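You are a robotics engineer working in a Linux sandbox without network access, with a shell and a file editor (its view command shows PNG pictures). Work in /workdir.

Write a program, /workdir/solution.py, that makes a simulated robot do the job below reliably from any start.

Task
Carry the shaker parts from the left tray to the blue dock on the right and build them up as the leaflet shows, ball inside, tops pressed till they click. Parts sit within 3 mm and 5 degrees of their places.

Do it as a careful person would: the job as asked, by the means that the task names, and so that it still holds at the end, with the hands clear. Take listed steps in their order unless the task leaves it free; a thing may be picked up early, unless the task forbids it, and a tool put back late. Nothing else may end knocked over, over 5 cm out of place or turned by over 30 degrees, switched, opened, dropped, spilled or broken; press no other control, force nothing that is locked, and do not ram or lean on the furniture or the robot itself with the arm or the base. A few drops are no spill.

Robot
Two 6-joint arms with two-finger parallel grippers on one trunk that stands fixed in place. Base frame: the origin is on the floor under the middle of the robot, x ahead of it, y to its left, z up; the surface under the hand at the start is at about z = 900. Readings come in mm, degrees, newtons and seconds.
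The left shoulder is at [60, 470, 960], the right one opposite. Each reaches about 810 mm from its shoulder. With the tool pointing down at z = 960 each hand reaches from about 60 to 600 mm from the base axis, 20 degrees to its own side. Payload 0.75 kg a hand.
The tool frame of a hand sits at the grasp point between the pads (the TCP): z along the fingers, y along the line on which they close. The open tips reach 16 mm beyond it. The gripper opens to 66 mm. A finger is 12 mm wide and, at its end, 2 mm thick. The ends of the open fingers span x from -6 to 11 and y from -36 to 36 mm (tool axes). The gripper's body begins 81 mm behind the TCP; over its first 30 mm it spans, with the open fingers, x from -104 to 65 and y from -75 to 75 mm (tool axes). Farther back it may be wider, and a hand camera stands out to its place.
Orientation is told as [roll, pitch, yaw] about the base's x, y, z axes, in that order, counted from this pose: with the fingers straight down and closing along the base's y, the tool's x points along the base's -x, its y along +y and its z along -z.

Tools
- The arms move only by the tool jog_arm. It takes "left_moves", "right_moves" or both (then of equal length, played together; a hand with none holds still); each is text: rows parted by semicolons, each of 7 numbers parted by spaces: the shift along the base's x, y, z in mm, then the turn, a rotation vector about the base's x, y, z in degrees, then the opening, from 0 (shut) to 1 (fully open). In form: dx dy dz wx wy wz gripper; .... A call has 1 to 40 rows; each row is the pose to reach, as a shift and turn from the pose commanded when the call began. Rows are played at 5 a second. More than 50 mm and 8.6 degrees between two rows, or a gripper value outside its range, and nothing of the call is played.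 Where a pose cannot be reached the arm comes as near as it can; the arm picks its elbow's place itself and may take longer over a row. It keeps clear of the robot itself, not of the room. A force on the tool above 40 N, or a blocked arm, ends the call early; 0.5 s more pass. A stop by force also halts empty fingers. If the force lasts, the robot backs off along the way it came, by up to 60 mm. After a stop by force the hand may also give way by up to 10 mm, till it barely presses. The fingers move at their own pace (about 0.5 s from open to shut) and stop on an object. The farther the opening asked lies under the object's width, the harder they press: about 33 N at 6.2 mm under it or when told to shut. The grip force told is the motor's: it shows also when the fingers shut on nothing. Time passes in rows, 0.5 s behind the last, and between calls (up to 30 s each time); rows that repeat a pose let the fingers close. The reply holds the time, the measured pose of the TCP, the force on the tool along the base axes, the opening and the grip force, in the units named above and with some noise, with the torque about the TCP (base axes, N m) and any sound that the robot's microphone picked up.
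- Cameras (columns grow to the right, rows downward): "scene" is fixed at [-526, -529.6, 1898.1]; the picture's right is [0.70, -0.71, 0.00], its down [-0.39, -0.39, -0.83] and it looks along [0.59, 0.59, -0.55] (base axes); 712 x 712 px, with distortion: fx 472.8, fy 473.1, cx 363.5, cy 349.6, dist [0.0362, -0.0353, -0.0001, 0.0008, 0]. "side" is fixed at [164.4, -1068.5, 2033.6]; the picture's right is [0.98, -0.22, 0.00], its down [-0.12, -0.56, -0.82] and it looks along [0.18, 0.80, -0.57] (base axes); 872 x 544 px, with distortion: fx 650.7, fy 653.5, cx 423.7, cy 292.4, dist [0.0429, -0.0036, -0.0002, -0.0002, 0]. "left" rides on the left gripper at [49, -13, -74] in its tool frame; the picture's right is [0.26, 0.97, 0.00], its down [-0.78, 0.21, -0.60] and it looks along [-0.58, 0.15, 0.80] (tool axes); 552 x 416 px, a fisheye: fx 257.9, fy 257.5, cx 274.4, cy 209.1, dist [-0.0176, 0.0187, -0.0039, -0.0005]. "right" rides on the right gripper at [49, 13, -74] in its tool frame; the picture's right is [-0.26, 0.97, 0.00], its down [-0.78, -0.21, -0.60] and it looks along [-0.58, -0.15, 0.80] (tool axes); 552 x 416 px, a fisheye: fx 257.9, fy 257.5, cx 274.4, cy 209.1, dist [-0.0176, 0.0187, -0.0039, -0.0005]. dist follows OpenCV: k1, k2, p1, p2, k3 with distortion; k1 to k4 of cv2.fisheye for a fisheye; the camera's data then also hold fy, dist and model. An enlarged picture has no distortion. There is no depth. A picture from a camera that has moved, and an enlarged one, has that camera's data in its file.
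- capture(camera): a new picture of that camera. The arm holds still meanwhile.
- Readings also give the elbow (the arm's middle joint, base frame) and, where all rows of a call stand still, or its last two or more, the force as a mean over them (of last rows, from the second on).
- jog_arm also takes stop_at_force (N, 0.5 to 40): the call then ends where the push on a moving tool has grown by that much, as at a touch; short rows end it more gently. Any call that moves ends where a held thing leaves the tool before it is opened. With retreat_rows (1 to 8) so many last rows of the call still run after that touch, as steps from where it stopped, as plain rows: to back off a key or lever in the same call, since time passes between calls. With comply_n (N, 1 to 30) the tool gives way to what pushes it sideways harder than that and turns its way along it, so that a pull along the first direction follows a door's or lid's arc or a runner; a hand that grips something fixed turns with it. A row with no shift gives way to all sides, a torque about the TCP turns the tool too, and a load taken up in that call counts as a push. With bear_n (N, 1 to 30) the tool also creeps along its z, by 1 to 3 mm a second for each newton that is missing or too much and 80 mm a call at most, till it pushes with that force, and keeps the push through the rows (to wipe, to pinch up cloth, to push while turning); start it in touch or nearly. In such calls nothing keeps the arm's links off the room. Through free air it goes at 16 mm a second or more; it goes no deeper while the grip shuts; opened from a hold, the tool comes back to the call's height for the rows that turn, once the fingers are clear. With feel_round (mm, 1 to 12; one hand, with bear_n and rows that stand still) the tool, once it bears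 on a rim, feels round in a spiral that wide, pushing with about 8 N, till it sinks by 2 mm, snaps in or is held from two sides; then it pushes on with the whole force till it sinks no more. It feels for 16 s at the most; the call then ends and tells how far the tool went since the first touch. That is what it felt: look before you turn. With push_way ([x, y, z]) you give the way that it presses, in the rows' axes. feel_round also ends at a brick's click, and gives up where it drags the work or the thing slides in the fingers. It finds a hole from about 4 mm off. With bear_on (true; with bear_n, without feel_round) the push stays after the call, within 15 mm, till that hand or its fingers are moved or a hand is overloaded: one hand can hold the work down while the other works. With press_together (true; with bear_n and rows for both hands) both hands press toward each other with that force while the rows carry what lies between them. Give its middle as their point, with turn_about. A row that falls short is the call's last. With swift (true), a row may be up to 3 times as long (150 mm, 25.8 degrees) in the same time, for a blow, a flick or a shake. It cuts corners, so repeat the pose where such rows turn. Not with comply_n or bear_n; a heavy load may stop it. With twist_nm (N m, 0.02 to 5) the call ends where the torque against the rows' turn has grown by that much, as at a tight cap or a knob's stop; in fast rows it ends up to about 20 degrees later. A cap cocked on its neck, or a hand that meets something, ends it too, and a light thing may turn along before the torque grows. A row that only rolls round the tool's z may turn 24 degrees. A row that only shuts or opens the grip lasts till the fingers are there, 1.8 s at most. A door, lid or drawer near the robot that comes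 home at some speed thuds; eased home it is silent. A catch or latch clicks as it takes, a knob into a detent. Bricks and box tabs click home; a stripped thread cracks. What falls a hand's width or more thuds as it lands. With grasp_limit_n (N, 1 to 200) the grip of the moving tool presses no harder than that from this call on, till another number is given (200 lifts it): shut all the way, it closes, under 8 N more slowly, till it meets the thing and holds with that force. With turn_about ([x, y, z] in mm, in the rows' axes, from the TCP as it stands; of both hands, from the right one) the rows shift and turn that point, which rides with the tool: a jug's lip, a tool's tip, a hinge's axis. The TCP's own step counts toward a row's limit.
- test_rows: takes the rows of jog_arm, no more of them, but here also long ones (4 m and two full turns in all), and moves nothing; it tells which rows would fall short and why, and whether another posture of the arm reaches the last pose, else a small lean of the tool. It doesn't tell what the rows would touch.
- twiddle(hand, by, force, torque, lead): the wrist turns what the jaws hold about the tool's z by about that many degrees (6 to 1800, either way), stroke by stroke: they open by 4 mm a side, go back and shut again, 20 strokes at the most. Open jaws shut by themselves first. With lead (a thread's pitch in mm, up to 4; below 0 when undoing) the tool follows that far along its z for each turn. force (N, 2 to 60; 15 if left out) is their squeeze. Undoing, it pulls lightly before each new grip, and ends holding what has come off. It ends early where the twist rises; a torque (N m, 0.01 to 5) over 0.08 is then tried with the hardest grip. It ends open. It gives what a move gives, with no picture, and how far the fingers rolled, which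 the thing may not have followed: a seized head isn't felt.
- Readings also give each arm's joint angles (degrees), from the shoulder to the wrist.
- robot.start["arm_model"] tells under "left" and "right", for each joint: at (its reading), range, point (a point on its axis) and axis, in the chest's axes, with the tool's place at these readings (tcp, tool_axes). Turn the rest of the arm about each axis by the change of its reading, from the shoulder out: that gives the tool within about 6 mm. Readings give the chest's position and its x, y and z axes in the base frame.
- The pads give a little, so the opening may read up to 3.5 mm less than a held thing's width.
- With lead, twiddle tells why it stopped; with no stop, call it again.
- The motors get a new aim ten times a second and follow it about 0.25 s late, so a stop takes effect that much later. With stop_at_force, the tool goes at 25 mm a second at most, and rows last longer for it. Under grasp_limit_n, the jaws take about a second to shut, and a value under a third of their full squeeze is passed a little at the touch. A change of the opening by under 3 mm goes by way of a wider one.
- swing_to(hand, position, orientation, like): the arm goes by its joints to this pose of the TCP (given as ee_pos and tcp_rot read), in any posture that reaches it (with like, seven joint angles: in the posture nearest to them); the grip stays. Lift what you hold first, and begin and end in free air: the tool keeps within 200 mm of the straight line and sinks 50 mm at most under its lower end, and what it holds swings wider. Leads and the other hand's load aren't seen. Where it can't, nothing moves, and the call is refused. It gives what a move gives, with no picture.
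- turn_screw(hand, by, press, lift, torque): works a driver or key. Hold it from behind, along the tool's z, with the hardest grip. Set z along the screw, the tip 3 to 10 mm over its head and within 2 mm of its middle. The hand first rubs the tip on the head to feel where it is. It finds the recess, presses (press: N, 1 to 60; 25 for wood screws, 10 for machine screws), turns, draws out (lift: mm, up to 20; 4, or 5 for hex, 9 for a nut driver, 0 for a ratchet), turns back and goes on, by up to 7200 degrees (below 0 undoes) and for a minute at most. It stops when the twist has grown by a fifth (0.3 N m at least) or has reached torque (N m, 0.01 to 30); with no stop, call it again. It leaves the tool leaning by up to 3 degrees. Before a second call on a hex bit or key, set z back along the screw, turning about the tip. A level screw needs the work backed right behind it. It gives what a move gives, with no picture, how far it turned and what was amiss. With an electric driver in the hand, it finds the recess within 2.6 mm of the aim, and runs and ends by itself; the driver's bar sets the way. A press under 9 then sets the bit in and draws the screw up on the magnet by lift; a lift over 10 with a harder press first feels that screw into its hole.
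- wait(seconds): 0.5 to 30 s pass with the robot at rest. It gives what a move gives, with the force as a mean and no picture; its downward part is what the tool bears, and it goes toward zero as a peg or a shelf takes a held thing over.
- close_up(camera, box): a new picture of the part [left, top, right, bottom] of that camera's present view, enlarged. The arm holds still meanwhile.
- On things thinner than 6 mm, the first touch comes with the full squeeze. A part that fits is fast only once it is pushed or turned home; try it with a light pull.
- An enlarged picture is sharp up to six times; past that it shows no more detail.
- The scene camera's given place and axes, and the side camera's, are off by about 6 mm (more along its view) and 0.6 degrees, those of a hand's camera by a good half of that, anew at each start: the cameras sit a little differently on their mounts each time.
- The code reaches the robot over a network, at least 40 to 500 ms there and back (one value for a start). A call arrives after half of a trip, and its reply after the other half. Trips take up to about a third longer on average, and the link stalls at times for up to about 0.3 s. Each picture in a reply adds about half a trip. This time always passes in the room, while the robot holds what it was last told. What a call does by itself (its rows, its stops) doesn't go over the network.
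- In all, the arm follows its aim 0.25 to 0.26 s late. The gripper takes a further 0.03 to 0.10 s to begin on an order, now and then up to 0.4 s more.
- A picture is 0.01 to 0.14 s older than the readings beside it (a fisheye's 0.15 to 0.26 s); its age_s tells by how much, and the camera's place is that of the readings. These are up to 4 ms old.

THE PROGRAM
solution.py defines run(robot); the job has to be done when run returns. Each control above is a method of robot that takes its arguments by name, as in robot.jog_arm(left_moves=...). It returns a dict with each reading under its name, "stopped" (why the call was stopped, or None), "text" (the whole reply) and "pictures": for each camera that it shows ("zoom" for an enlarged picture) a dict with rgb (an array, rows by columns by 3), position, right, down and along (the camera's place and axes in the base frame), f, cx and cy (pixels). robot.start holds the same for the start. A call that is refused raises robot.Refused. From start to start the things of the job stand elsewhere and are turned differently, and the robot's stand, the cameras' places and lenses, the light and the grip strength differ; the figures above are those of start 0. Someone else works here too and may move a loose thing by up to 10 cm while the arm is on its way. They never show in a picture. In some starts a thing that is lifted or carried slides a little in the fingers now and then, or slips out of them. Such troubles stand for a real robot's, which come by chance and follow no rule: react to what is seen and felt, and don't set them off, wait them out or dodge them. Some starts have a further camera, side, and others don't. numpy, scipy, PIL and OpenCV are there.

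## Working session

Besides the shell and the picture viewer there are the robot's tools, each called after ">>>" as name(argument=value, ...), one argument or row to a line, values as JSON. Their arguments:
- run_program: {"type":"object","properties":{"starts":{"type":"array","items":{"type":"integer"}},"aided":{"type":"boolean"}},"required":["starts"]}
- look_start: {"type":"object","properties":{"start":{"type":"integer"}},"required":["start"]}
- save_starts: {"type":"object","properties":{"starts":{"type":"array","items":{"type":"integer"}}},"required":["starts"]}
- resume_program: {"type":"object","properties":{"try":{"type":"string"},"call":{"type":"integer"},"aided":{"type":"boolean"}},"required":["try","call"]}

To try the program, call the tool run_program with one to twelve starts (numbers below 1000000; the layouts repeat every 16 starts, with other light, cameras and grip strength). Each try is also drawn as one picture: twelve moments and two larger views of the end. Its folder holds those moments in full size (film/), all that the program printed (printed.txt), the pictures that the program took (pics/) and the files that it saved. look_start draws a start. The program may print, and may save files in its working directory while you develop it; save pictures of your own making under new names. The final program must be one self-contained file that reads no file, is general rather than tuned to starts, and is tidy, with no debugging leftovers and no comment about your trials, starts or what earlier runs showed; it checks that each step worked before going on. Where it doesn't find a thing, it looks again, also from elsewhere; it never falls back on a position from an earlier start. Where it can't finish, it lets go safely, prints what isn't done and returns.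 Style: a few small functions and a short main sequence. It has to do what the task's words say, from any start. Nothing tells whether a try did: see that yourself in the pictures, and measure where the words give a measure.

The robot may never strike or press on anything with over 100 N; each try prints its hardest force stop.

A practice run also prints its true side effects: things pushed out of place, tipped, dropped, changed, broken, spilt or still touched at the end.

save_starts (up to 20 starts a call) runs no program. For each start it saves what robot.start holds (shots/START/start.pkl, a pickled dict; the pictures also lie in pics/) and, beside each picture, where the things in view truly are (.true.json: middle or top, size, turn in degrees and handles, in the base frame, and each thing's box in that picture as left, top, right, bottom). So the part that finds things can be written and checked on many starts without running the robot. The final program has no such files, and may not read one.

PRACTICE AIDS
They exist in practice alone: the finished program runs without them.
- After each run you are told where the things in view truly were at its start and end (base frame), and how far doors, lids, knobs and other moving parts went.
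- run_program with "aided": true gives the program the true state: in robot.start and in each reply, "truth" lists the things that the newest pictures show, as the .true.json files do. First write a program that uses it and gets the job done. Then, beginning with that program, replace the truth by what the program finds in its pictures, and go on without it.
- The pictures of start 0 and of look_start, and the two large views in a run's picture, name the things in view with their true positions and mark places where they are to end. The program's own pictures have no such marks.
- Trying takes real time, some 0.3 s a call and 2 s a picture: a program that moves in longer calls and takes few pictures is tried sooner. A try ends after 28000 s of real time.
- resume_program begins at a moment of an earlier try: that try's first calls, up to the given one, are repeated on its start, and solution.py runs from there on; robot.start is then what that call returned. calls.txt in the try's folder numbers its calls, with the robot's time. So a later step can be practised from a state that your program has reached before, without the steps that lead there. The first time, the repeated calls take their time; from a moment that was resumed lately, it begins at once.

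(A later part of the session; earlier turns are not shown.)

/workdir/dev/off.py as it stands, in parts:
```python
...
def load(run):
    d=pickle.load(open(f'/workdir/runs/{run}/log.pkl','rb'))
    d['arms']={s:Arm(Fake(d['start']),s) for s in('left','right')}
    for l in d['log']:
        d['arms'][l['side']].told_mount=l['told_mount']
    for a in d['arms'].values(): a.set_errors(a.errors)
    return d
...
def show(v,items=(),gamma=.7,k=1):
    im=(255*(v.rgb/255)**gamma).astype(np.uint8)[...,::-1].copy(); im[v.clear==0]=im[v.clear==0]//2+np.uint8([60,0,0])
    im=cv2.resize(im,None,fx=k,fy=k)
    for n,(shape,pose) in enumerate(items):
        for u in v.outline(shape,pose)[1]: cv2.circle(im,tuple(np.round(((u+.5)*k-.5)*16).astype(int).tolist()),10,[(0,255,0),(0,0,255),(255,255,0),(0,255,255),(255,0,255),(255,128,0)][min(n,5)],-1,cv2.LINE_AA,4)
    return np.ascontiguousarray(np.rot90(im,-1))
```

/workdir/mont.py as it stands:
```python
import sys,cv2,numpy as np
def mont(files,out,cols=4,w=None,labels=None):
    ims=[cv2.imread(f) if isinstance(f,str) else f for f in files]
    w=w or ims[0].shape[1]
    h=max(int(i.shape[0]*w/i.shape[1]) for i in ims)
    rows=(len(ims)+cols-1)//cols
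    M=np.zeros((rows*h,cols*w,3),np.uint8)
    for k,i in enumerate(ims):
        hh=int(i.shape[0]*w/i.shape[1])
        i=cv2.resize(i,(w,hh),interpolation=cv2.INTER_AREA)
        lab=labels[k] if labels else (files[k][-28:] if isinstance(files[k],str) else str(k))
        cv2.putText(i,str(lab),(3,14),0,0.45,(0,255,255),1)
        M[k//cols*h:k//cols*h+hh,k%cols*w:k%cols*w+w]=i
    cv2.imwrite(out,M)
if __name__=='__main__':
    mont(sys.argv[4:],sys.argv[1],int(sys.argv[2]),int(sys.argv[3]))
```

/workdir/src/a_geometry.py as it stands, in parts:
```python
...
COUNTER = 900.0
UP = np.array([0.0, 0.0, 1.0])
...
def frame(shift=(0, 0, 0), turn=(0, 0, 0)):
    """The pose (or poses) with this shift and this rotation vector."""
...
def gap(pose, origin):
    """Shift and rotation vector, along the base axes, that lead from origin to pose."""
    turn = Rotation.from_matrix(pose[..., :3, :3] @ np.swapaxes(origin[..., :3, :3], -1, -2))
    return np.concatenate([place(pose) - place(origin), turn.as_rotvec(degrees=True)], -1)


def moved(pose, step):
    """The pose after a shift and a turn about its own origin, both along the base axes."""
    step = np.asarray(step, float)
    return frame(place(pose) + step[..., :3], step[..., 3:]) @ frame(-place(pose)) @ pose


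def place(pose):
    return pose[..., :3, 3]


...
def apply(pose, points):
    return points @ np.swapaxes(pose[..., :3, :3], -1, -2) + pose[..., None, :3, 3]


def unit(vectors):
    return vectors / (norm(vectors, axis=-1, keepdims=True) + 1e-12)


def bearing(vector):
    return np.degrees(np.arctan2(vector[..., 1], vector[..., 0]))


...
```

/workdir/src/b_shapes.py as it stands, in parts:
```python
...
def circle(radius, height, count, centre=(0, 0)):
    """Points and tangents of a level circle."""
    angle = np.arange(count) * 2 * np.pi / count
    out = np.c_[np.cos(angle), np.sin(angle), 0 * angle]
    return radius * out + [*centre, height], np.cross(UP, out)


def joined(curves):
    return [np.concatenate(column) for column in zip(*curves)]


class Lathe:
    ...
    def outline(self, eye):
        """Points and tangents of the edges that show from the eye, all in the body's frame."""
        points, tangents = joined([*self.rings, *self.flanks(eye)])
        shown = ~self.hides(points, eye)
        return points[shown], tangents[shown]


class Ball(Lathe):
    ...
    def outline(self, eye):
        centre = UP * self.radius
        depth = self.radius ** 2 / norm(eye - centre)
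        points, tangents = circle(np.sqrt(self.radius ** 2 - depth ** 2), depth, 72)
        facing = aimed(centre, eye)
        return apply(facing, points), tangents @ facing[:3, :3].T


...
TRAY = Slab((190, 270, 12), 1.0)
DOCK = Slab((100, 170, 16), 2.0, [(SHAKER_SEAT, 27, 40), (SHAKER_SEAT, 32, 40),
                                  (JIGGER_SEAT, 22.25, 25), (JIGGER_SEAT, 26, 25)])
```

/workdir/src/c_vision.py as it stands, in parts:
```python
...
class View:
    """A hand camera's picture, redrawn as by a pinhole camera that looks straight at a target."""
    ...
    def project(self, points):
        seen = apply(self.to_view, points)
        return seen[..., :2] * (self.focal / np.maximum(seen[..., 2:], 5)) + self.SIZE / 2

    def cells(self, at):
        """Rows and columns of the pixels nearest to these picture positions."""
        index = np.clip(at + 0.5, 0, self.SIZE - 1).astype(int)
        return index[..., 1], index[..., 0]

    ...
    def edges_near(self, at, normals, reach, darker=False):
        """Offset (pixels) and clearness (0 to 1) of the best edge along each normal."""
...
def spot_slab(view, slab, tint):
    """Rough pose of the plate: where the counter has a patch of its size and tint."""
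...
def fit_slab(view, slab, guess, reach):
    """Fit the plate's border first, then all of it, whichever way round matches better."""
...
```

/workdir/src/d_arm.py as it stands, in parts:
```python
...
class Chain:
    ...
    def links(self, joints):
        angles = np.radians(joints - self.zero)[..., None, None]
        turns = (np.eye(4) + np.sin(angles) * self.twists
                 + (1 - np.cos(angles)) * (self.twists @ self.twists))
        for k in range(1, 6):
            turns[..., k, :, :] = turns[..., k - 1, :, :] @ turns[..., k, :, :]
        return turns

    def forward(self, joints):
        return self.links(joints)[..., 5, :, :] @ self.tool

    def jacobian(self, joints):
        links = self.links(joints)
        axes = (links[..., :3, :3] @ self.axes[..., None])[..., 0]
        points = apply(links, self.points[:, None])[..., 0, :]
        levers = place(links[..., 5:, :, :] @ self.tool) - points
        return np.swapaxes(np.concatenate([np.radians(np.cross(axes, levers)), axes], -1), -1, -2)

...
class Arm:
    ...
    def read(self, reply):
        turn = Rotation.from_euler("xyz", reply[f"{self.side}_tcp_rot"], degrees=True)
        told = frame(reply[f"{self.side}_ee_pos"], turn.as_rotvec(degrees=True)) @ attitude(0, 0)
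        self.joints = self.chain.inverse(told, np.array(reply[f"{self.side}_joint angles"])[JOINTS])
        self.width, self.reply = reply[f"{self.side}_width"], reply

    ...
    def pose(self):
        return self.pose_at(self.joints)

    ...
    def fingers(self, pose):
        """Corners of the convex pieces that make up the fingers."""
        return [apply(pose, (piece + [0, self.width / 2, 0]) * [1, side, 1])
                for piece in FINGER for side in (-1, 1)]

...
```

View /workdir/v/010_start2.png

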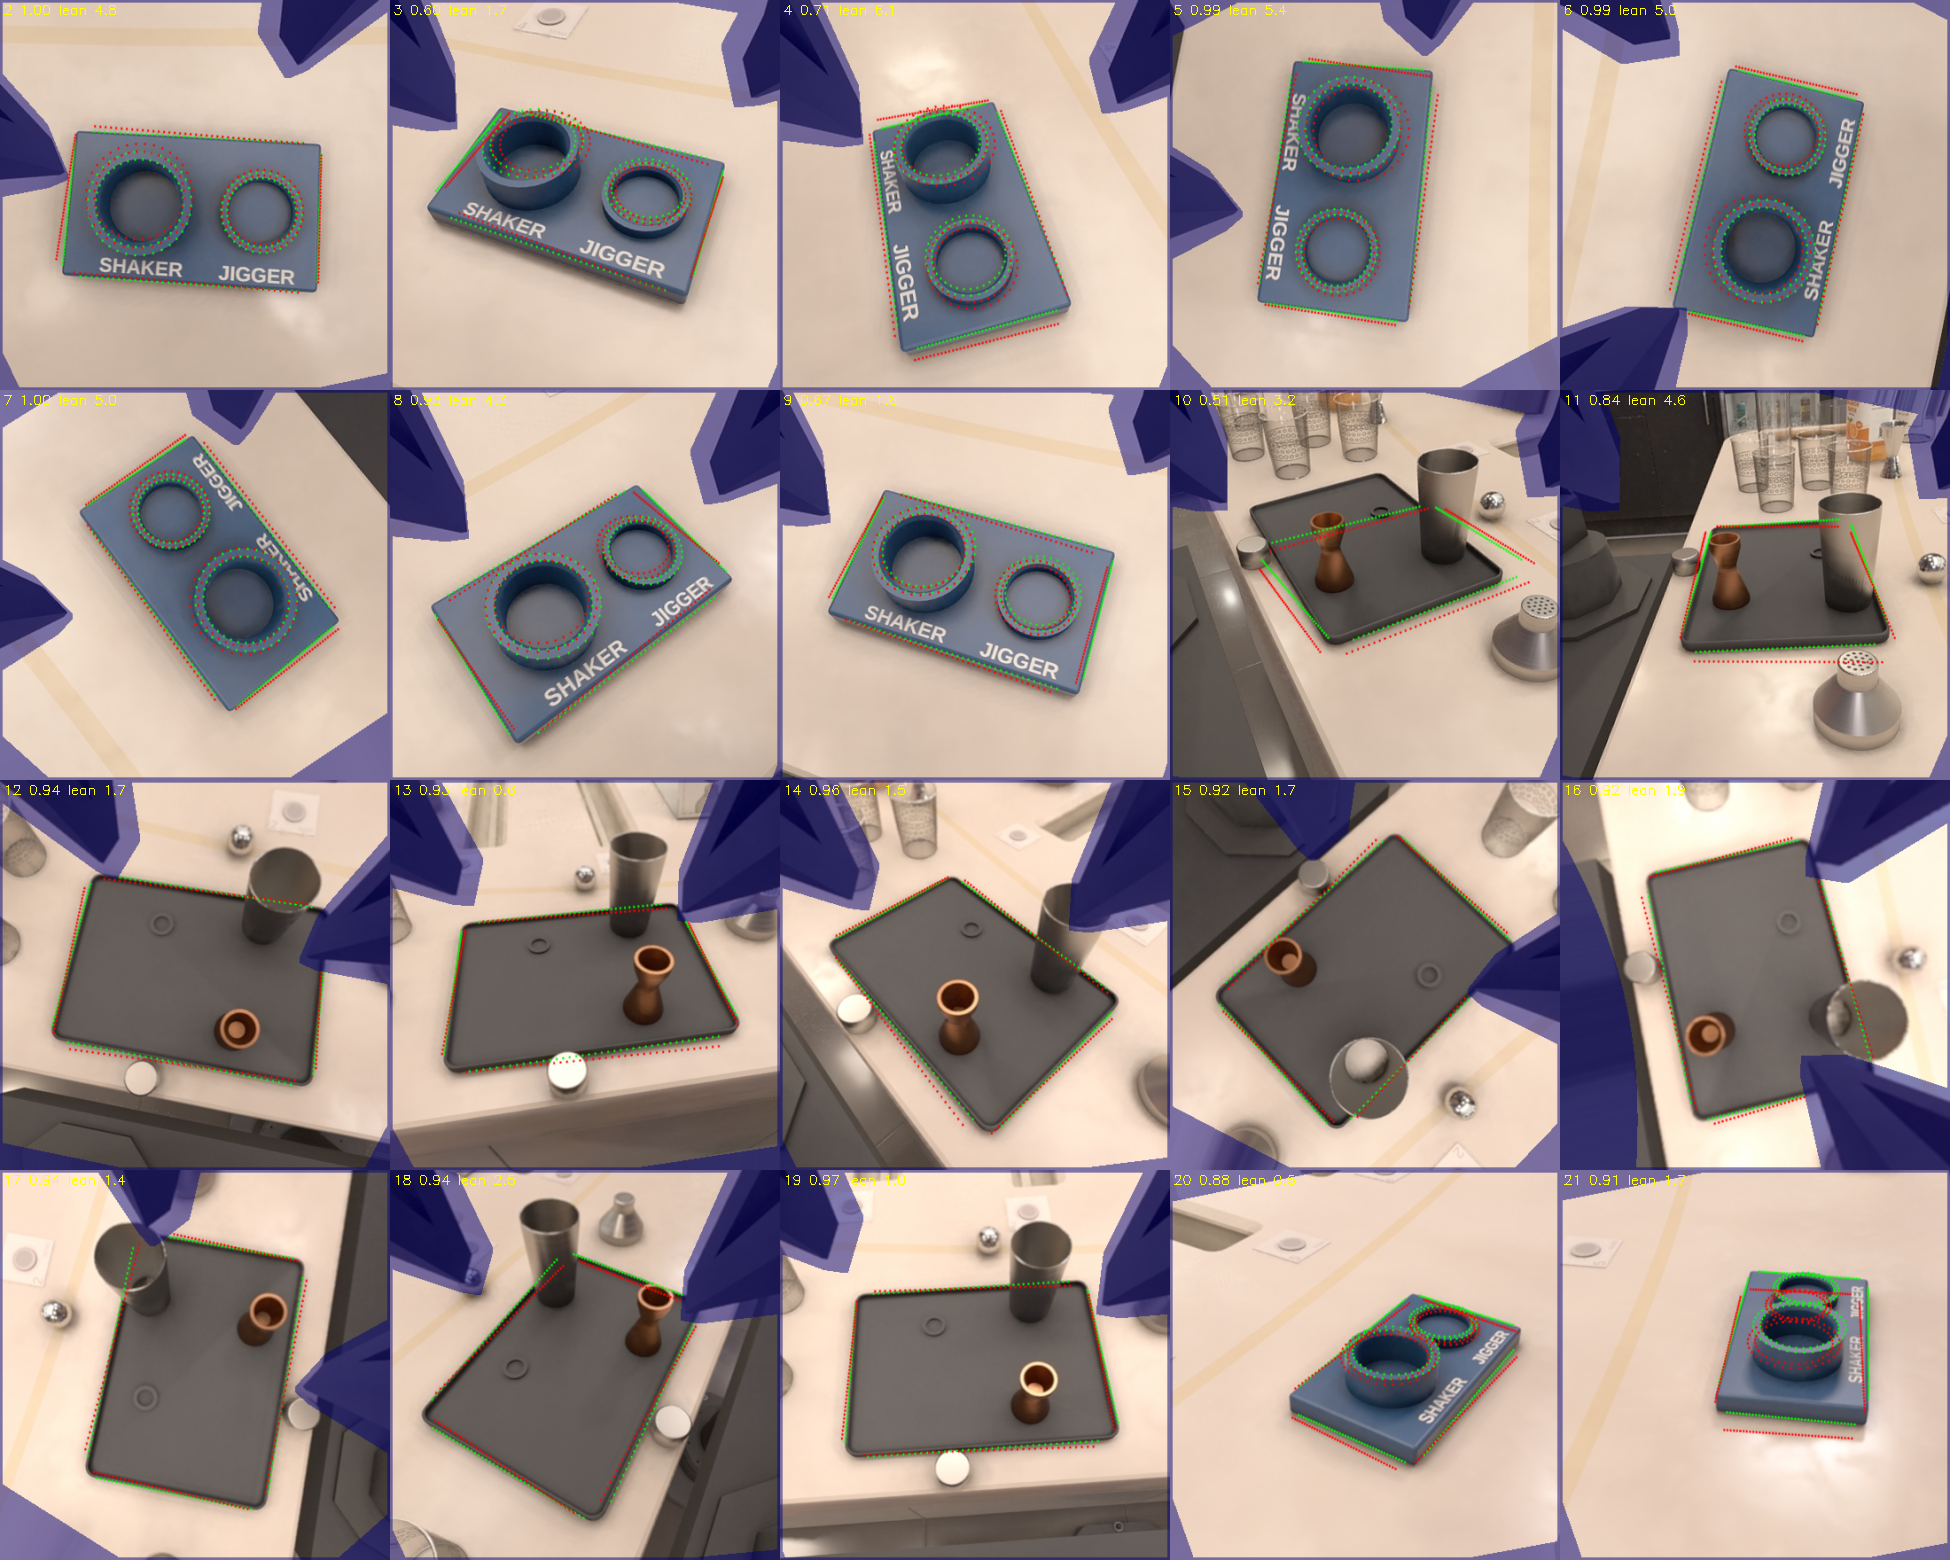

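```bash
cd /workdir && cat > dev/cal.py <<'E'
exec(open('/workdir/dev/off.py').read())
RUNS=['009_start0']+[f'010_start{s}' for s in (1,2,3,5,7,13)]
NE=22
def cam_at(a,e,q):
    q=np.array(q); L=a.chain.links(q)
    pts=apply(L,a.chain.points[:,None])[...,0,:]; tcp=place(L[...,5,:,:]@a.chain.tool)
    out=unit((pts[...,4,:]-pts[...,1,:])*[1,1,0]); r=lambda p:((p-pts[...,1,:])*out).sum(-1)
    el,wr,tc=r(pts[...,2,:]),r(pts[...,4,:]),r(tcp); hand=wr+(tc-wr)*.4
    t1=(0.8*el*.6+0.75*(el+wr)/2+1.0*hand)/1000; t2=(0.75*(wr-el)/2+1.0*(hand-el))/1000; t4=(hand-wr)/1000
    dq=np.zeros(q.shape); dq[...,1]=e[17]*t1; dq[...,2]=e[18]*t2; dq[...,4]=e[19]*t4
    S=frame(a.chain.points[1])
    return frame(e[12:15])@S@frame(turn=[e[15],e[16],0])@inv(S)@a.chain.forward(q+e[:6]+dq)@moved(a.told_mount,e[6:12])
def solve(d,obs,x0,sig):
    def res(x,split=False):
        out=[]
        for n,s in enumerate(('left','right')):
            oo=[o for o in obs if o['side']==s]
            if not oo: continue
            cams=cam_at(d['arms'][s],x[n*NE:n*NE+NE],[o['joints'] for o in oo])
            sl=np.array([slabpose(x,o['tag']) for o in oo])
            g=gap(np.array([o['camera'] for o in oo])@inv(cams)@sl,np.array([o['pose'] for o in oo]))
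            for o,gg in zip(oo,g): o['g']=gg; o['r']=o['W']@gg; out.append(o['r'])
        return np.concatenate(out+[x[:2*NE]/np.tile(sig,2)])
    r=least_squares(res,x0,loss='soft_l1',f_scale=2); res(r.x); return r
def slabpose(x,tag):
    p=x[2*NE+(3 if tag=='tray' else 0):][:3]; return frame((p[0],p[1],COUNTER),p[2]*UP)
SIG=np.array([2.5]*6+[3]*3+[.5]*3+[8]*3+[1e-3]*7)
def white(C,floor=np.array([.15,.15,.15,.05,.05,.05])):
    return np.linalg.cholesky(inv(inv(C)+np.diag(floor**2))).T
def mkview(d,l,x,**k):
    a=d['arms'][l['side']]; n=l['side']=='right'; e=x[n*NE:n*NE+NE]; a.width=l['width']
    cam=cam_at(a,e,l['joints']); p=dict(l['pic'],rgb=cv2.imdecode(l['pic']['png'],1))
    return View(p,cam,k.get('target',apply(cam@inv(l['camera']),l['target'][None])[0]),k.get('radius',l['radius']),a.fingers(cam@inv(moved(a.told_mount,e[6:12]))))
def calibrate(run,sig=SIG):
    d=load(run); x=np.zeros(2*NE+6); obs=[]; seen=set()
    order=[2,5,6,7,9,4,8,3, 12,15,16,17,19,14,18,13, 10,11,20,21]
    for i in order:
        l=d['log'][i]; slab,tint=(DOCK,blueness) if l['tag']=='dock' else (TRAY,darkness)
        v=mkview(d,l,x); c=[]
        g=spot_slab(v,slab,tint)
        if g is not None: c.append(fit_slab(v,slab,g,20))
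        if l['tag'] in seen: c.append(fit_slab(v,slab,slabpose(x,l['tag']),8))
        s=max(c,key=lambda s:s.match)
        if l['tag'] not in seen: x[2*NE+3*(l['tag']=='tray'):][:3]=[*s.pose[:2,3],bearing(s.pose[:3,0])]; seen.add(l['tag'])
        obs.append(dict(i=i,side=l['side'],tag=l['tag'],joints=l['joints'],pose=s.pose,camera=v.camera,match=s.match,W=white(s.certainty)))
        x=solve(d,obs,x,sig).x
    return d,obs,x
if __name__=='__main__':
    R={}
    for run in RUNS:
        d,obs,x=calibrate(run); R[run]=obs,x
        print(run,x[2*NE:]); print(x[:15]); print(x[NE:NE+15])
        print(' '.join(f"{o['match']:.2f}" for o in obs)); print(' '.join(f"{norm(o['r']):4.1f}" for o in obs))
    pickle.dump(R,open('dev/obs.pkl','wb'))
E
time python dev/cal.py
```

```text
009_start0 [ 428.98 -363.07    0.5   400.62  319.8     4.07]
[ 0.17  0.4   0.23 -3.85  0.9   0.73  0.76 -3.5  -2.86  0.18 -0.66  0.04 -0.12 -0.16  0.59]
[-0.04 -0.38 -0.15  2.44 -2.31 -1.78 -1.29  0.12  5.19  0.05 -0.12 -0.08  0.13  0.16 -2.31]
1.00 1.00 1.00 1.00 0.99 0.88 0.67 0.96 0.90 0.90 0.90 0.91 0.88 0.93 0.95 0.84 0.95 0.94 0.92 0.86
 1.9  2.4  3.3  2.7  2.1  1.8  8.3  2.2  1.7  1.7  3.0  0.8  4.3  3.2  3.1  5.3  3.0  1.6  1.3  1.3
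010_start1 [ 467.16 -327.69   -0.55  450.5   336.92   -1.28]
[-0.17  0.54  0.03  2.64 -1.38  0.22  4.52 -0.08 -2.1  -0.16  0.03 -0.03  0.25  3.17  3.29]
[ 0.22  0.33 -0.24 -2.07  1.56  1.73 -0.04  3.84 -6.47 -0.26 -0.01 -0.01 -0.25 -3.17  0.5 ]
0.99 1.00 1.00 1.00 0.98 0.93 0.74 0.94 1.00 0.99 0.99 1.00 1.00 0.96 0.98 0.99 0.93 0.94 0.88 0.89
 1.9  1.7  0.9  1.2  1.1  4.5  9.2  2.2  2.5  2.4  2.2  2.4  4.8  5.9  3.8  6.2  2.3  1.3  3.8  2.9
010_start2 [ 363.68 -270.53   -0.3   353.52  386.49   -0.16]
[ 1.06 -0.37 -0.44 -1.86  0.66  2.93  0.49 -1.4   0.56  0.06  0.17 -0.07 -1.59  2.66 -4.6 ]
[-1.57  0.08 -0.91  3.48  4.13  0.5   2.06  0.42  0.06 -0.37 -0.25  0.02  1.59 -2.67 -2.3 ]
1.00 0.99 1.00 0.99 0.69 0.71 0.94 0.98 0.94 0.91 0.93 0.94 0.97 0.95 0.94 0.92 0.95 0.85 0.88 0.91
 1.3  1.6  2.4  2.8  9.3 10.5  3.5  5.5  1.1  2.2  3.8  1.4  3.3  2.5  1.0  3.3  3.6  1.9  1.9  1.3
010_start3 [ 371.66 -472.     -0.1   343.87  178.81    0.36]
[ 1.    0.04 -0.62 -2.36 -0.7  -0.6  -3.28 -0.31 -0.37  0.27 -0.22  0.05 -0.07  0.56 -5.25]
[ 0.87  0.59 -0.02 -2.46 -0.4   0.48 -1.25  2.13 -3.19  0.58 -0.05 -0.04  0.07 -0.56  2.87]
0.86 1.00 1.00 1.00 0.99 0.63 0.79 0.96 0.99 1.00 0.95 1.00 1.00 0.99 0.96 0.96 0.98 0.99 0.82 0.66
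 3.0  2.6  2.1  1.5  1.6 15.2 11.1  2.6  2.3  1.5  4.0  1.6  2.2  2.7  2.2  3.2  3.5  2.7  2.9 10.1
010_start5 [ 424.68 -368.77    0.38  398.49  275.62    1.27]
[ 0.46  0.14  0.42 -2.44  0.05 -0.17 -2.   -0.98 -5.36 -0.12 -0.45  0.04  0.59  0.17  0.9 ]
[ 1.46  0.68 -0.18 -2.96 -1.42 -1.52 -2.   -2.65 -1.07  0.17  0.06 -0.01 -0.57 -0.18  3.23]
0.91 1.00 1.00 1.00 0.99 0.77 0.89 0.95 0.91 0.94 0.91 0.91 0.94 0.97 0.90 0.94 0.93 0.95 0.84 0.84
 2.0  2.8  2.3  2.1  3.3  3.8  3.8  3.1  1.3  1.4  2.9  1.7  4.0  4.0  1.6  4.5  3.3  1.5  2.2  1.4
010_start7 [ 434.59 -418.58    0.72  395.19  243.8    -0.73]
[-1.71 -0.15  0.7   2.86 -0.2   0.4   0.1   1.59  1.58 -0.23 -0.33 -0.05  2.31  2.27  1.47]
[ 2.25  0.32 -0.53 -4.01 -4.11 -0.06  4.2  -1.74 -5.24  0.24  0.07  0.06 -2.31 -2.27 -0.54]
0.99 1.00 1.00 1.00 0.97 0.83 0.83 0.95 0.95 0.95 0.99 0.95 0.98 0.93 0.95 0.97 0.93 0.84 0.86 0.86
 2.7  2.1  2.6  1.9  1.4  3.6  5.0  3.5  1.9  1.0  3.4  1.5  3.6  3.2  1.9  5.5  2.4  1.1  1.6  1.2
010_start13 [ 377.51 -270.88    0.26  390.93  348.75   19.63]
[ 1.6   0.86 -0.63 -4.66 -1.93 -1.72  6.56 -1.07 -2.09 -0.28 -0.25  0.06 -0.5   0.49  1.29]
[ 0.73  0.18 -0.28 -2.19 -1.64  0.12  1.65  1.9   0.48  0.11 -0.17 -0.03  0.5  -0.49  0.19]
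0.87 1.00 1.00 1.00 0.98 0.70 0.97 0.94 1.00 1.00 1.00 1.00 1.00 1.00 0.98 0.99 0.98 0.98 0.86 0.90
 1.5  2.4  0.9  1.1  1.5  8.1  2.9  1.5  1.2  1.2  6.4  1.6  4.7  6.3  2.4 11.6  1.4  1.3  1.4  1.4
real	1m2.271s
user	1m46.618s
sys	0m0.432s
```

```bash
cd /workdir && rm -f v/*.png; cat > dev/t.py <<'E'
__name__='x'; exec(open('/workdir/dev/cal.py').read())
R=pickle.load(open('dev/obs.pkl','rb')); ims=[]
for run,i in (('009_start0',8),('010_start3',4),('010_start13',13),('010_start3',21)):
    d=load(run); obs,x=R[run]; l=d['log'][i]; slab=DOCK if l['tag']=='dock' else TRAY
    v=mkview(d,l,x,target=place(slabpose(x,l['tag']))+UP*10,radius=slab.radius*1.0)
    ims.append(show(v,[(slab,slabpose(x,l['tag']))],k=2))
mont(ims,'v/a.png',2,880)
E
python dev/t.py
```

```text
(no output)
```

View /workdir/v/a.png

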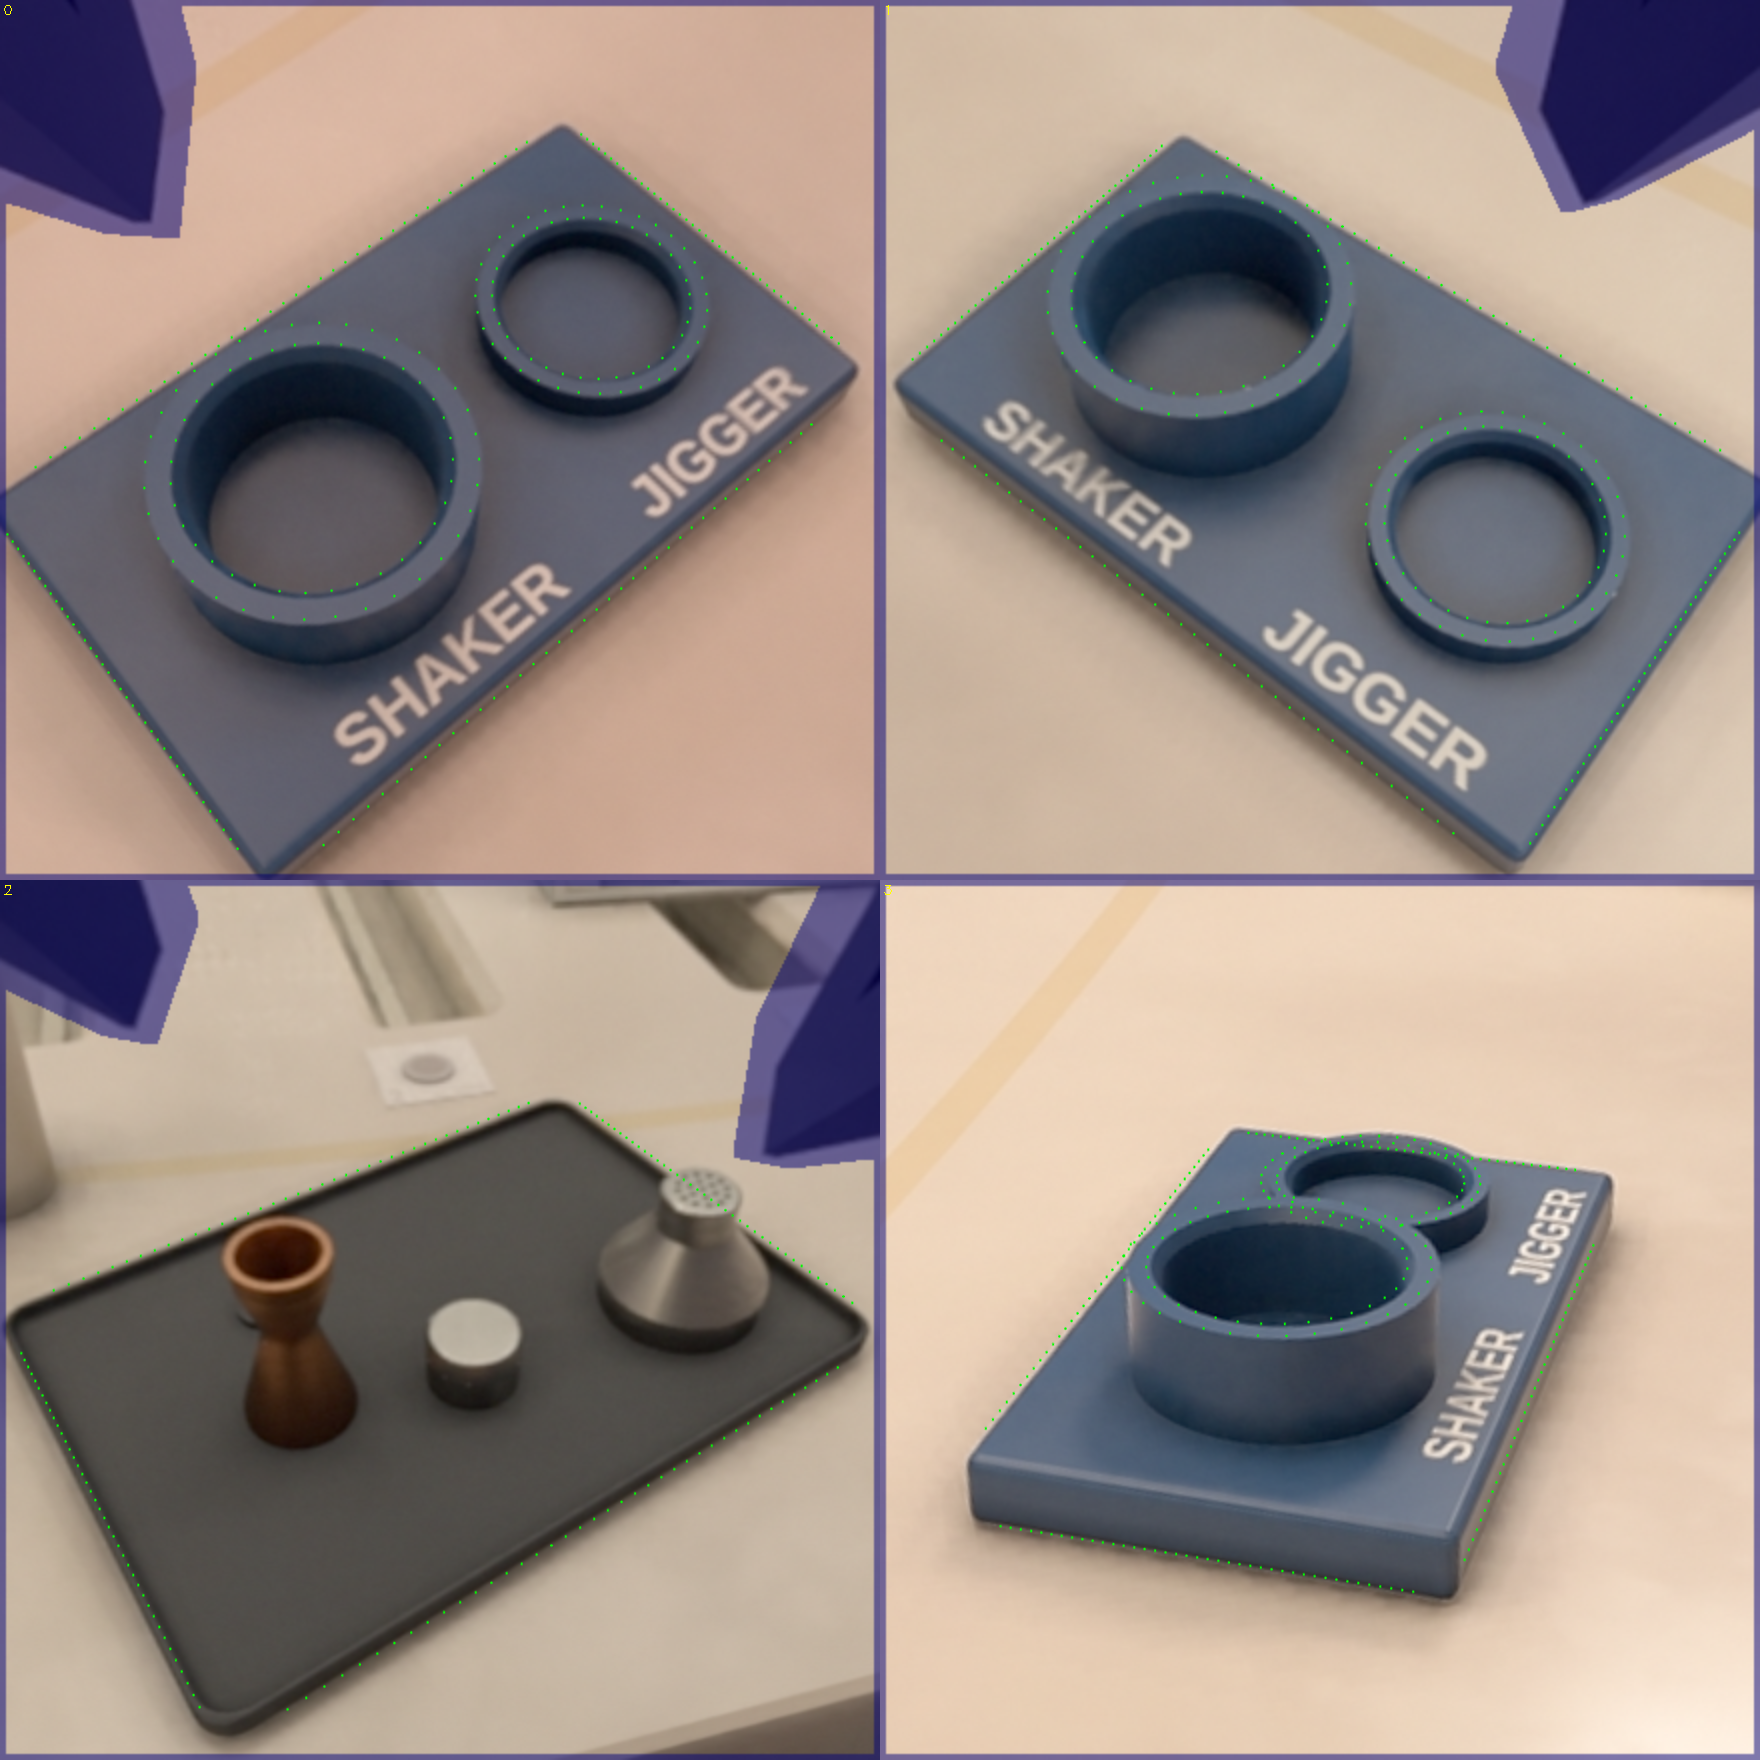

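```bash
cd /workdir && cat > dev/cal2.py <<'E'
__name__='x'; exec(open('/workdir/dev/cal.py').read())
def cam_b(a,e,q):
    # batch over e
    q=np.array(q); L=a.chain.links(q)
    pts=apply(L,a.chain.points[:,None])[...,0,:]; tcp=place(L[...,5,:,:]@a.chain.tool)
    out=unit((pts[...,4,:]-pts[...,1,:])*[1,1,0]); r=lambda p:((p-pts[...,1,:])*out).sum(-1)
    el,wr,tc=r(pts[...,2,:]),r(pts[...,4,:]),r(tcp); hand=wr+(tc-wr)*.4
    t1=(0.8*el*.6+0.75*(el+wr)/2+1.0*hand)/1000; t2=(0.75*(wr-el)/2+1.0*(hand-el))/1000
    J=a.chain.jacobian(q); t4=-np.degrees(J[2,4])*.4/1000; t3=-np.degrees(J[2,3])*.4/1000
    dq=np.zeros((len(e),6)); dq[:,1]=e[:,17]*t1; dq[:,2]=e[:,18]*t2; dq[:,4]=e[:,19]*t4; dq[:,3]=e[:,20]*t3
    S=frame(a.chain.points[1])
    return frame(e[:,12:15])@S@frame(turn=np.c_[e[:,15:17],0*e[:,0]])@inv(S)@a.chain.forward(q+e[:,:6]+dq)@moved(a.told_mount,e[:,6:12])
def slab_b(X,tag):
    p=X[:,2*NE+(3 if tag=='tray' else 0):][:,:3]; return frame(np.c_[p[:,:2],COUNTER+0*p[:,0]],np.outer(p[:,2],UP))
def labelled(slab,eye):
    P,T=slab.outline(eye); side=np.r_[np.repeat(np.arange(4),40),4+np.arange(len(P)-160)//36]
    outs=np.array([[1,0,0],[0,1,0],[-1,0,0],[0,-1,0]]); ang=np.array([np.degrees(np.arctan2(eye@o-abs(o[:2])@slab.half,eye[2]-slab.height)) for o in outs]+[-99]*8)
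    return P,T,side,ang[side]
def eqs(d,shots,x,reach):
    X=x+0.01*np.eye(len(x)+1,len(x),-1); out=[]
    for k,(l,v) in enumerate(shots):
        n=l['side']=='right'; slab=DOCK if l['tag']=='dock' else TRAY
        poses=v.camera@inv(cam_b(d['arms'][l['side']],X[:,n*NE:n*NE+NE],l['joints']))@slab_b(X,l['tag'])
        P,T,side,ang=labelled(slab,place(inv(poses[0])@v.pose))
        at=v.project(apply(poses,P)); nr=unit(v.project(apply(poses[0],P+.1*T))-at[0])[:,::-1]*[-1,1]
        ok=v.clear[v.cells(at[0])]>0
        o,w=v.edges_near(at[0],nr,max(reach/v.scale,2))
        J=((at[1:]-at[0])*nr).sum(2).T/.01
        out.append((J[ok]*v.scale,o[ok]*v.scale,w[ok],side[ok],ang[ok],np.full(ok.sum(),k),np.full(ok.sum(),l['tag']=='dock')))
    return joined(out)
def bundle(d,shots,x,sig,use,reaches=(2.5,1.5,1,1)):
    for reach in reaches:
        J,o,c,side,ang,k,dock=eqs(d,shots,x,reach); step=np.zeros(len(x)); pr=np.diag(np.r_[np.tile(sig,2),[1e3]*6]**-2.)
        for width in np.geomspace(reach,.4,6):
            w=c*use(ang,dock)/(1+((o-J@step)/width)**2)**2; A=J.T*w/(3*width)**2
            H=A@J+pr; step=np.linalg.solve(H,A@o-pr@x)
        x=x+step
    r=o-J@step
    return x,H,np.sqrt((w*r**2).sum()/w.sum()),w.sum()
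def shots_of(d,x): return [(l,mkview(d,l,x)) for l in d['log'] if l['tag'] in('dock','tray')]
R=pickle.load(open('dev/obs.pkl','rb'))
E
cat > dev/t.py <<'E'
exec(open('/workdir/dev/cal2.py').read())
rows=[]; far=lambda a,dock:a<-1
for run in RUNS:
    d=load(run); x0=R[run][1]; shots=shots_of(d,x0); print(run)
    for name,ext in(('plain',[1e-3]*7),('tilt',[.5,.5]+[1e-3]*5),('sag',[1e-3,1e-3,2,2,5,5,1e-3]),('both',[.5,.5,2,2,5,5,1e-3])):
        x,H,rms,W=bundle(d,shots,x0,np.r_[SIG[:15],ext],far)
        print(f'  {name:6s} {rms:.3f} {W:.0f}',x[15:21],x[NE+15:NE+21])
    print('   ',x[:15]);print('   ',x[NE:NE+15]); 
    J,o,c,side,ang,k,dock=eqs(d,shots,x,3)
    for kk in set(k):
        for s in set(side[k==kk]):
            m=(k==kk)&(side==s); rows.append((dock[m][0],s,ang[m][0],np.median(o[m])))
print(np.sqrt(np.diag(inv(H))))
rows=np.array(rows)
for dk in(1,0):
    for lo in range(-70,70,10):
        m=(rows[:,0]==dk)&(rows[:,2]>=lo)&(rows[:,2]<lo+10)
        if m.any(): print(dk,lo,m.sum(),np.percentile(rows[m,3],[10,50,90]))
for s in range(4,8): print(s,np.percentile(rows[rows[:,1]==s,3],[10,50,90]))
E
time python dev/t.py
```

```text
009_start0
  plain  0.186 2196 [ 0. -0.  0. -0. -0.  0.] [ 0.  0. -0. -0. -0. -0.]
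  tilt   0.182 2290 [ 0.27 -0.24  0.   -0.   -0.    0.  ] [ 0.17  0.21 -0.   -0.   -0.    0.  ]
  sag    0.173 2362 [ 0.   -0.    0.1  -0.6  -1.71  1.93] [ 0.    0.   -0.52 -1.31 -3.43 -3.92]
  both   0.171 2397 [ 0.24 -0.26 -0.04 -0.52 -2.15  1.24] [ 0.12  0.06 -0.42 -0.97 -2.47 -2.64]
    [ 0.21  0.2   0.55 -3.82  0.94  0.99  0.29 -3.76 -1.17  0.17 -0.65  0.05 -0.18  0.3   0.25]
    [ 0.01  0.32 -0.04  2.34 -2.13 -1.77 -1.54  0.05  4.6   0.02 -0.09 -0.08  0.12 -0.28 -1.16]
010_start1
  plain  0.178 2303 [ 0. -0.  0.  0.  0. -0.] [-0. -0. -0. -0.  0.  0.]
  tilt   0.157 2541 [-0.04 -0.99  0.   -0.   -0.   -0.  ] [-0.19 -0.07 -0.   -0.    0.   -0.  ]
  sag    0.177 2327 [ 0.   -0.    0.47 -0.15  0.39  0.35] [-0.   -0.   -0.1  -0.26  2.56  1.77]
  both   0.156 2565 [ 0.06 -0.85  0.09 -1.01 -0.81 -0.81] [-0.25 -0.02 -0.17 -0.62  2.12  0.4 ]
    [-0.17  0.53  0.71  2.64 -1.46  0.55  4.37 -0.66 -1.09 -0.21 -0.01 -0.03  0.1   1.47 -0.23]
    [ 0.07  0.13 -0.12 -2.05  1.81  1.58 -0.36  3.41 -4.33 -0.34 -0.   -0.02 -0.17 -1.46 -0.07]
010_start2
  plain  0.172 2388 [-0.  0. -0. -0. -0.  0.] [ 0.  0.  0. -0. -0.  0.]
  tilt   0.166 2458 [-0.05  0.35 -0.   -0.   -0.    0.  ] [ 0.02  0.22  0.   -0.   -0.    0.  ]
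  sag    0.167 2497 [-0.    0.   -0.43  0.1  -3.05  1.6 ] [ 0.    0.    0.12 -0.42 -4.15 -0.29]
  both   0.163 2537 [-0.    0.26 -0.34 -0.08 -2.82  1.09] [ 0.11  0.17  0.24 -0.05 -3.47  0.42]
    [ 1.23  0.05 -0.59 -1.82  0.8   3.05  0.23 -1.74  1.31  0.03  0.18 -0.08 -1.72  3.5  -2.03]
    [-1.48 -0.32 -0.61  3.45  4.21  0.55  1.77  0.85 -0.03 -0.26 -0.22  0.01  1.67 -3.5  -2.48]
010_start3
  plain  0.173 2380 [ 0. -0.  0.  0. -0.  0.] [-0. -0.  0.  0.  0. -0.]
  tilt   0.159 2545 [ 0.13 -0.05  0.    0.    0.   -0.  ] [-0.09 -0.51 -0.    0.    0.   -0.  ]
  sag    0.171 2427 [ 0.    0.    0.28 -0.6  -0.43  1.28] [-0.   -0.    0.1   0.99  2.29  1.21]
  both   0.155 2601 [ 0.22  0.08  0.29 -0.68 -0.58 -0.14] [-0.14 -0.45 -0.04  0.09  0.3  -1.44]
    [ 0.89 -0.63  0.44 -2.32 -1.14 -0.61 -4.55  0.45  0.17  0.35 -0.05  0.04 -0.15 -1.26 -2.51]
    [ 0.71  0.5  -0.2  -2.45 -0.15  0.56 -1.62  1.21 -1.77  0.39 -0.05 -0.02  0.1   1.29  0.36]
010_start5
  plain  0.180 2310 [ 0. -0.  0. -0. -0.  0.] [-0. -0.  0.  0.  0. -0.]
  tilt   0.157 2573 [ 0.28 -0.25  0.   -0.   -0.    0.  ] [-0.3  -0.26 -0.   -0.    0.   -0.  ]
  sag    0.173 2371 [ 0.   -0.    0.15 -0.5   0.55  1.98] [-0.   -0.    0.11  0.77  0.32  0.39]
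  both   0.151 2631 [ 0.17 -0.32  0.02 -0.29 -0.54  1.24] [-0.38 -0.24 -0.16 -0.86 -0.89 -2.77]
    [ 0.43 -0.07  0.58 -2.39  0.15  0.05 -2.59 -0.83 -3.57 -0.07 -0.4   0.03  0.52 -0.56  0.3 ]
    [ 1.33  0.37  0.18 -2.9  -1.32 -1.63 -2.07 -3.86 -0.4  -0.07  0.    0.01 -0.58  0.58  0.21]
010_start7
  plain  0.180 2293 [-0. -0.  0. -0.  0. -0.] [-0.  0.  0. -0. -0. -0.]
  tilt   0.173 2362 [-0.19 -0.43 -0.   -0.   -0.   -0.  ] [-0.08  0.1   0.   -0.   -0.   -0.  ]
  sag    0.171 2384 [ 0.   -0.    0.14 -1.07 -0.89 -1.91] [-0.    0.    0.21  0.01 -0.53 -0.03]
  both   0.169 2410 [-0.08 -0.32  0.04 -0.85 -1.1  -1.01] [-0.07  0.16  0.21  0.12 -0.18 -0.06]
    [-1.62 -0.06  1.13  2.85 -0.23  0.59 -0.48  2.36  1.28 -0.09 -0.27 -0.08  2.31  1.83  0.26]
    [ 2.15 -0.26 -0.24 -3.98 -4.13 -0.2   3.29 -2.28 -3.98  0.16  0.2   0.07 -2.37 -1.82  0.57]
010_start13
  plain  0.164 2438 [ 0. -0. -0.  0. -0.  0.] [-0. -0.  0. -0. -0.  0.]
  tilt   0.161 2486 [ 0.44  0.05  0.    0.   -0.    0.  ] [-0.17  0.04 -0.   -0.   -0.    0.  ]
  sag    0.158 2546 [ 0.   -0.    0.04  1.09 -1.89  4.98] [-0.   -0.    0.01 -0.42 -1.25 -0.04]
  both   0.154 2596 [ 0.19 -0.11 -0.04  1.04 -2.72  3.8 ] [-0.11 -0.12 -0.08 -0.72 -1.58 -1.06]
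    [ 1.59  0.15 -0.57 -4.58 -1.84 -1.97  6.51 -0.01 -1.35 -0.14 -0.23  0.04 -0.5  -0.39  0.15]
    [ 0.85  0.    0.01 -2.17 -1.44  0.56  0.6   1.89  0.71  0.09 -0.01 -0.02  0.44  0.39 -1.26]
[0.65 0.29 0.42 0.03 0.14 0.52 0.81 0.72 1.42 0.08 0.11 0.48 7.73 5.7  1.73 0.15 0.16 0.16 0.57 2.03 2.14 0.   0.65 0.28 0.6  0.03 0.16 0.51 0.44 0.52 1.21 0.07 0.09 0.49 7.73 5.7  1.51 0.18 0.22
 0.14 1.13 2.51 2.11 0.   6.44 6.71 0.67 6.91 6.77 0.67]
1 -70 8 [-0.21 -0.15 -0.08]
1 -60 9 [-0.44 -0.1  -0.01]
1 -50 22 [-0.31 -0.2   0.07]
1 -40 25 [-0.34 -0.08  0.05]
1 -30 47 [-0.28 -0.06  0.04]
1 -20 65 [-0.27 -0.1   0.06]
1 -10 35 [-0.27 -0.09  0.06]
1 0 21 [-1.77 -1.26  0.04]
1 10 15 [-0.53 -0.17  0.3 ]
1 20 7 [-0.6  -0.41 -0.16]
1 30 11 [-0.71 -0.48 -0.27]
1 40 7 [-0.2   0.03  0.09]
1 50 8 [-0.4  -0.17  0.03]
0 -70 11 [-0.24 -0.03  0.01]
0 -60 12 [-0.1  -0.01  0.12]
0 -50 28 [-0.33 -0.01  0.14]
0 -40 24 [-0.2  -0.03  0.11]
0 -30 58 [-0.66 -0.    0.17]
0 -20 69 [-0.16  0.02  0.16]
0 -10 22 [-0.17  0.04  0.15]
0 0 10 [-0.53 -0.27  0.22]
0 10 18 [-1.67 -1.26 -0.73]
0 20 13 [-2.06 -1.78 -1.35]
0 30 5 [-1.23 -0.59  0.04]
0 40 8 [-1.15 -0.68 -0.05]
0 50 2 [-1.68 -0.99 -0.3 ]
4 [-0.02  0.1   0.18]
5 [0.05 0.14 0.24]
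6 [-0.    0.07  0.18]
7 [-0.09  0.05  0.13]
real	0m9.626s
user	0m15.395s
sys	0m0.230s
```

```bash
cd /workdir && rm -f v/*.png; cat > dev/t.py <<'E'
exec(open('/workdir/dev/cal2.py').read())
far=lambda a,dock:a<-1; X={}
for run in RUNS:
    d=load(run); x0=R[run][1]; X[run]=bundle(d,shots_of(d,x0),x0,np.r_[SIG[:15],[.5,.5]+[1e-3]*5],far)[0]
pickle.dump(X,open('dev/X.pkl','wb'))
run=RUNS[0]; d=load(run); x=X[run]; ims=[]; a=d['arms']['right']
for l in d['log'][30:33]:
    tool=cam_at(a,x[NE:2*NE],l['other'])@inv(moved(a.told_mount,x[NE+6:NE+12]))
    v=mkview(d,l,x,target=apply(tool,np.array([[0,0,-60.]]))[0],radius=100)
    im=cv2.resize((255*(v.rgb/255)**.5).astype(np.uint8)[...,::-1],None,fx=2,fy=2,interpolation=cv2.INTER_CUBIC)
    first=l is d['log'][30]
    for u in range(-90,91,10):
        for z in range(-150,21,10):
            p=(v.project(apply(tool,np.array([[u,0,z] if first else [0,u,z]],float)))[0]+.5)*2-.5
            cv2.circle(im,tuple(np.round(p).astype(int).tolist()),2 if u%50==0 and z%50==0 else 1,(0,0,255) if u==0 or z==0 else (0,255,0),-1)
    print(place(inv(tool)@v.pose))
    ims.append(np.ascontiguousarray(np.rot90(im,-1)))
mont(ims,'v/a.png',2,880)
E
python dev/t.py
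```

```text
[ 25.33 324.02 -22.35]
[-323.68   25.49  -22.98]
[323.33 -24.34 -17.52]
```

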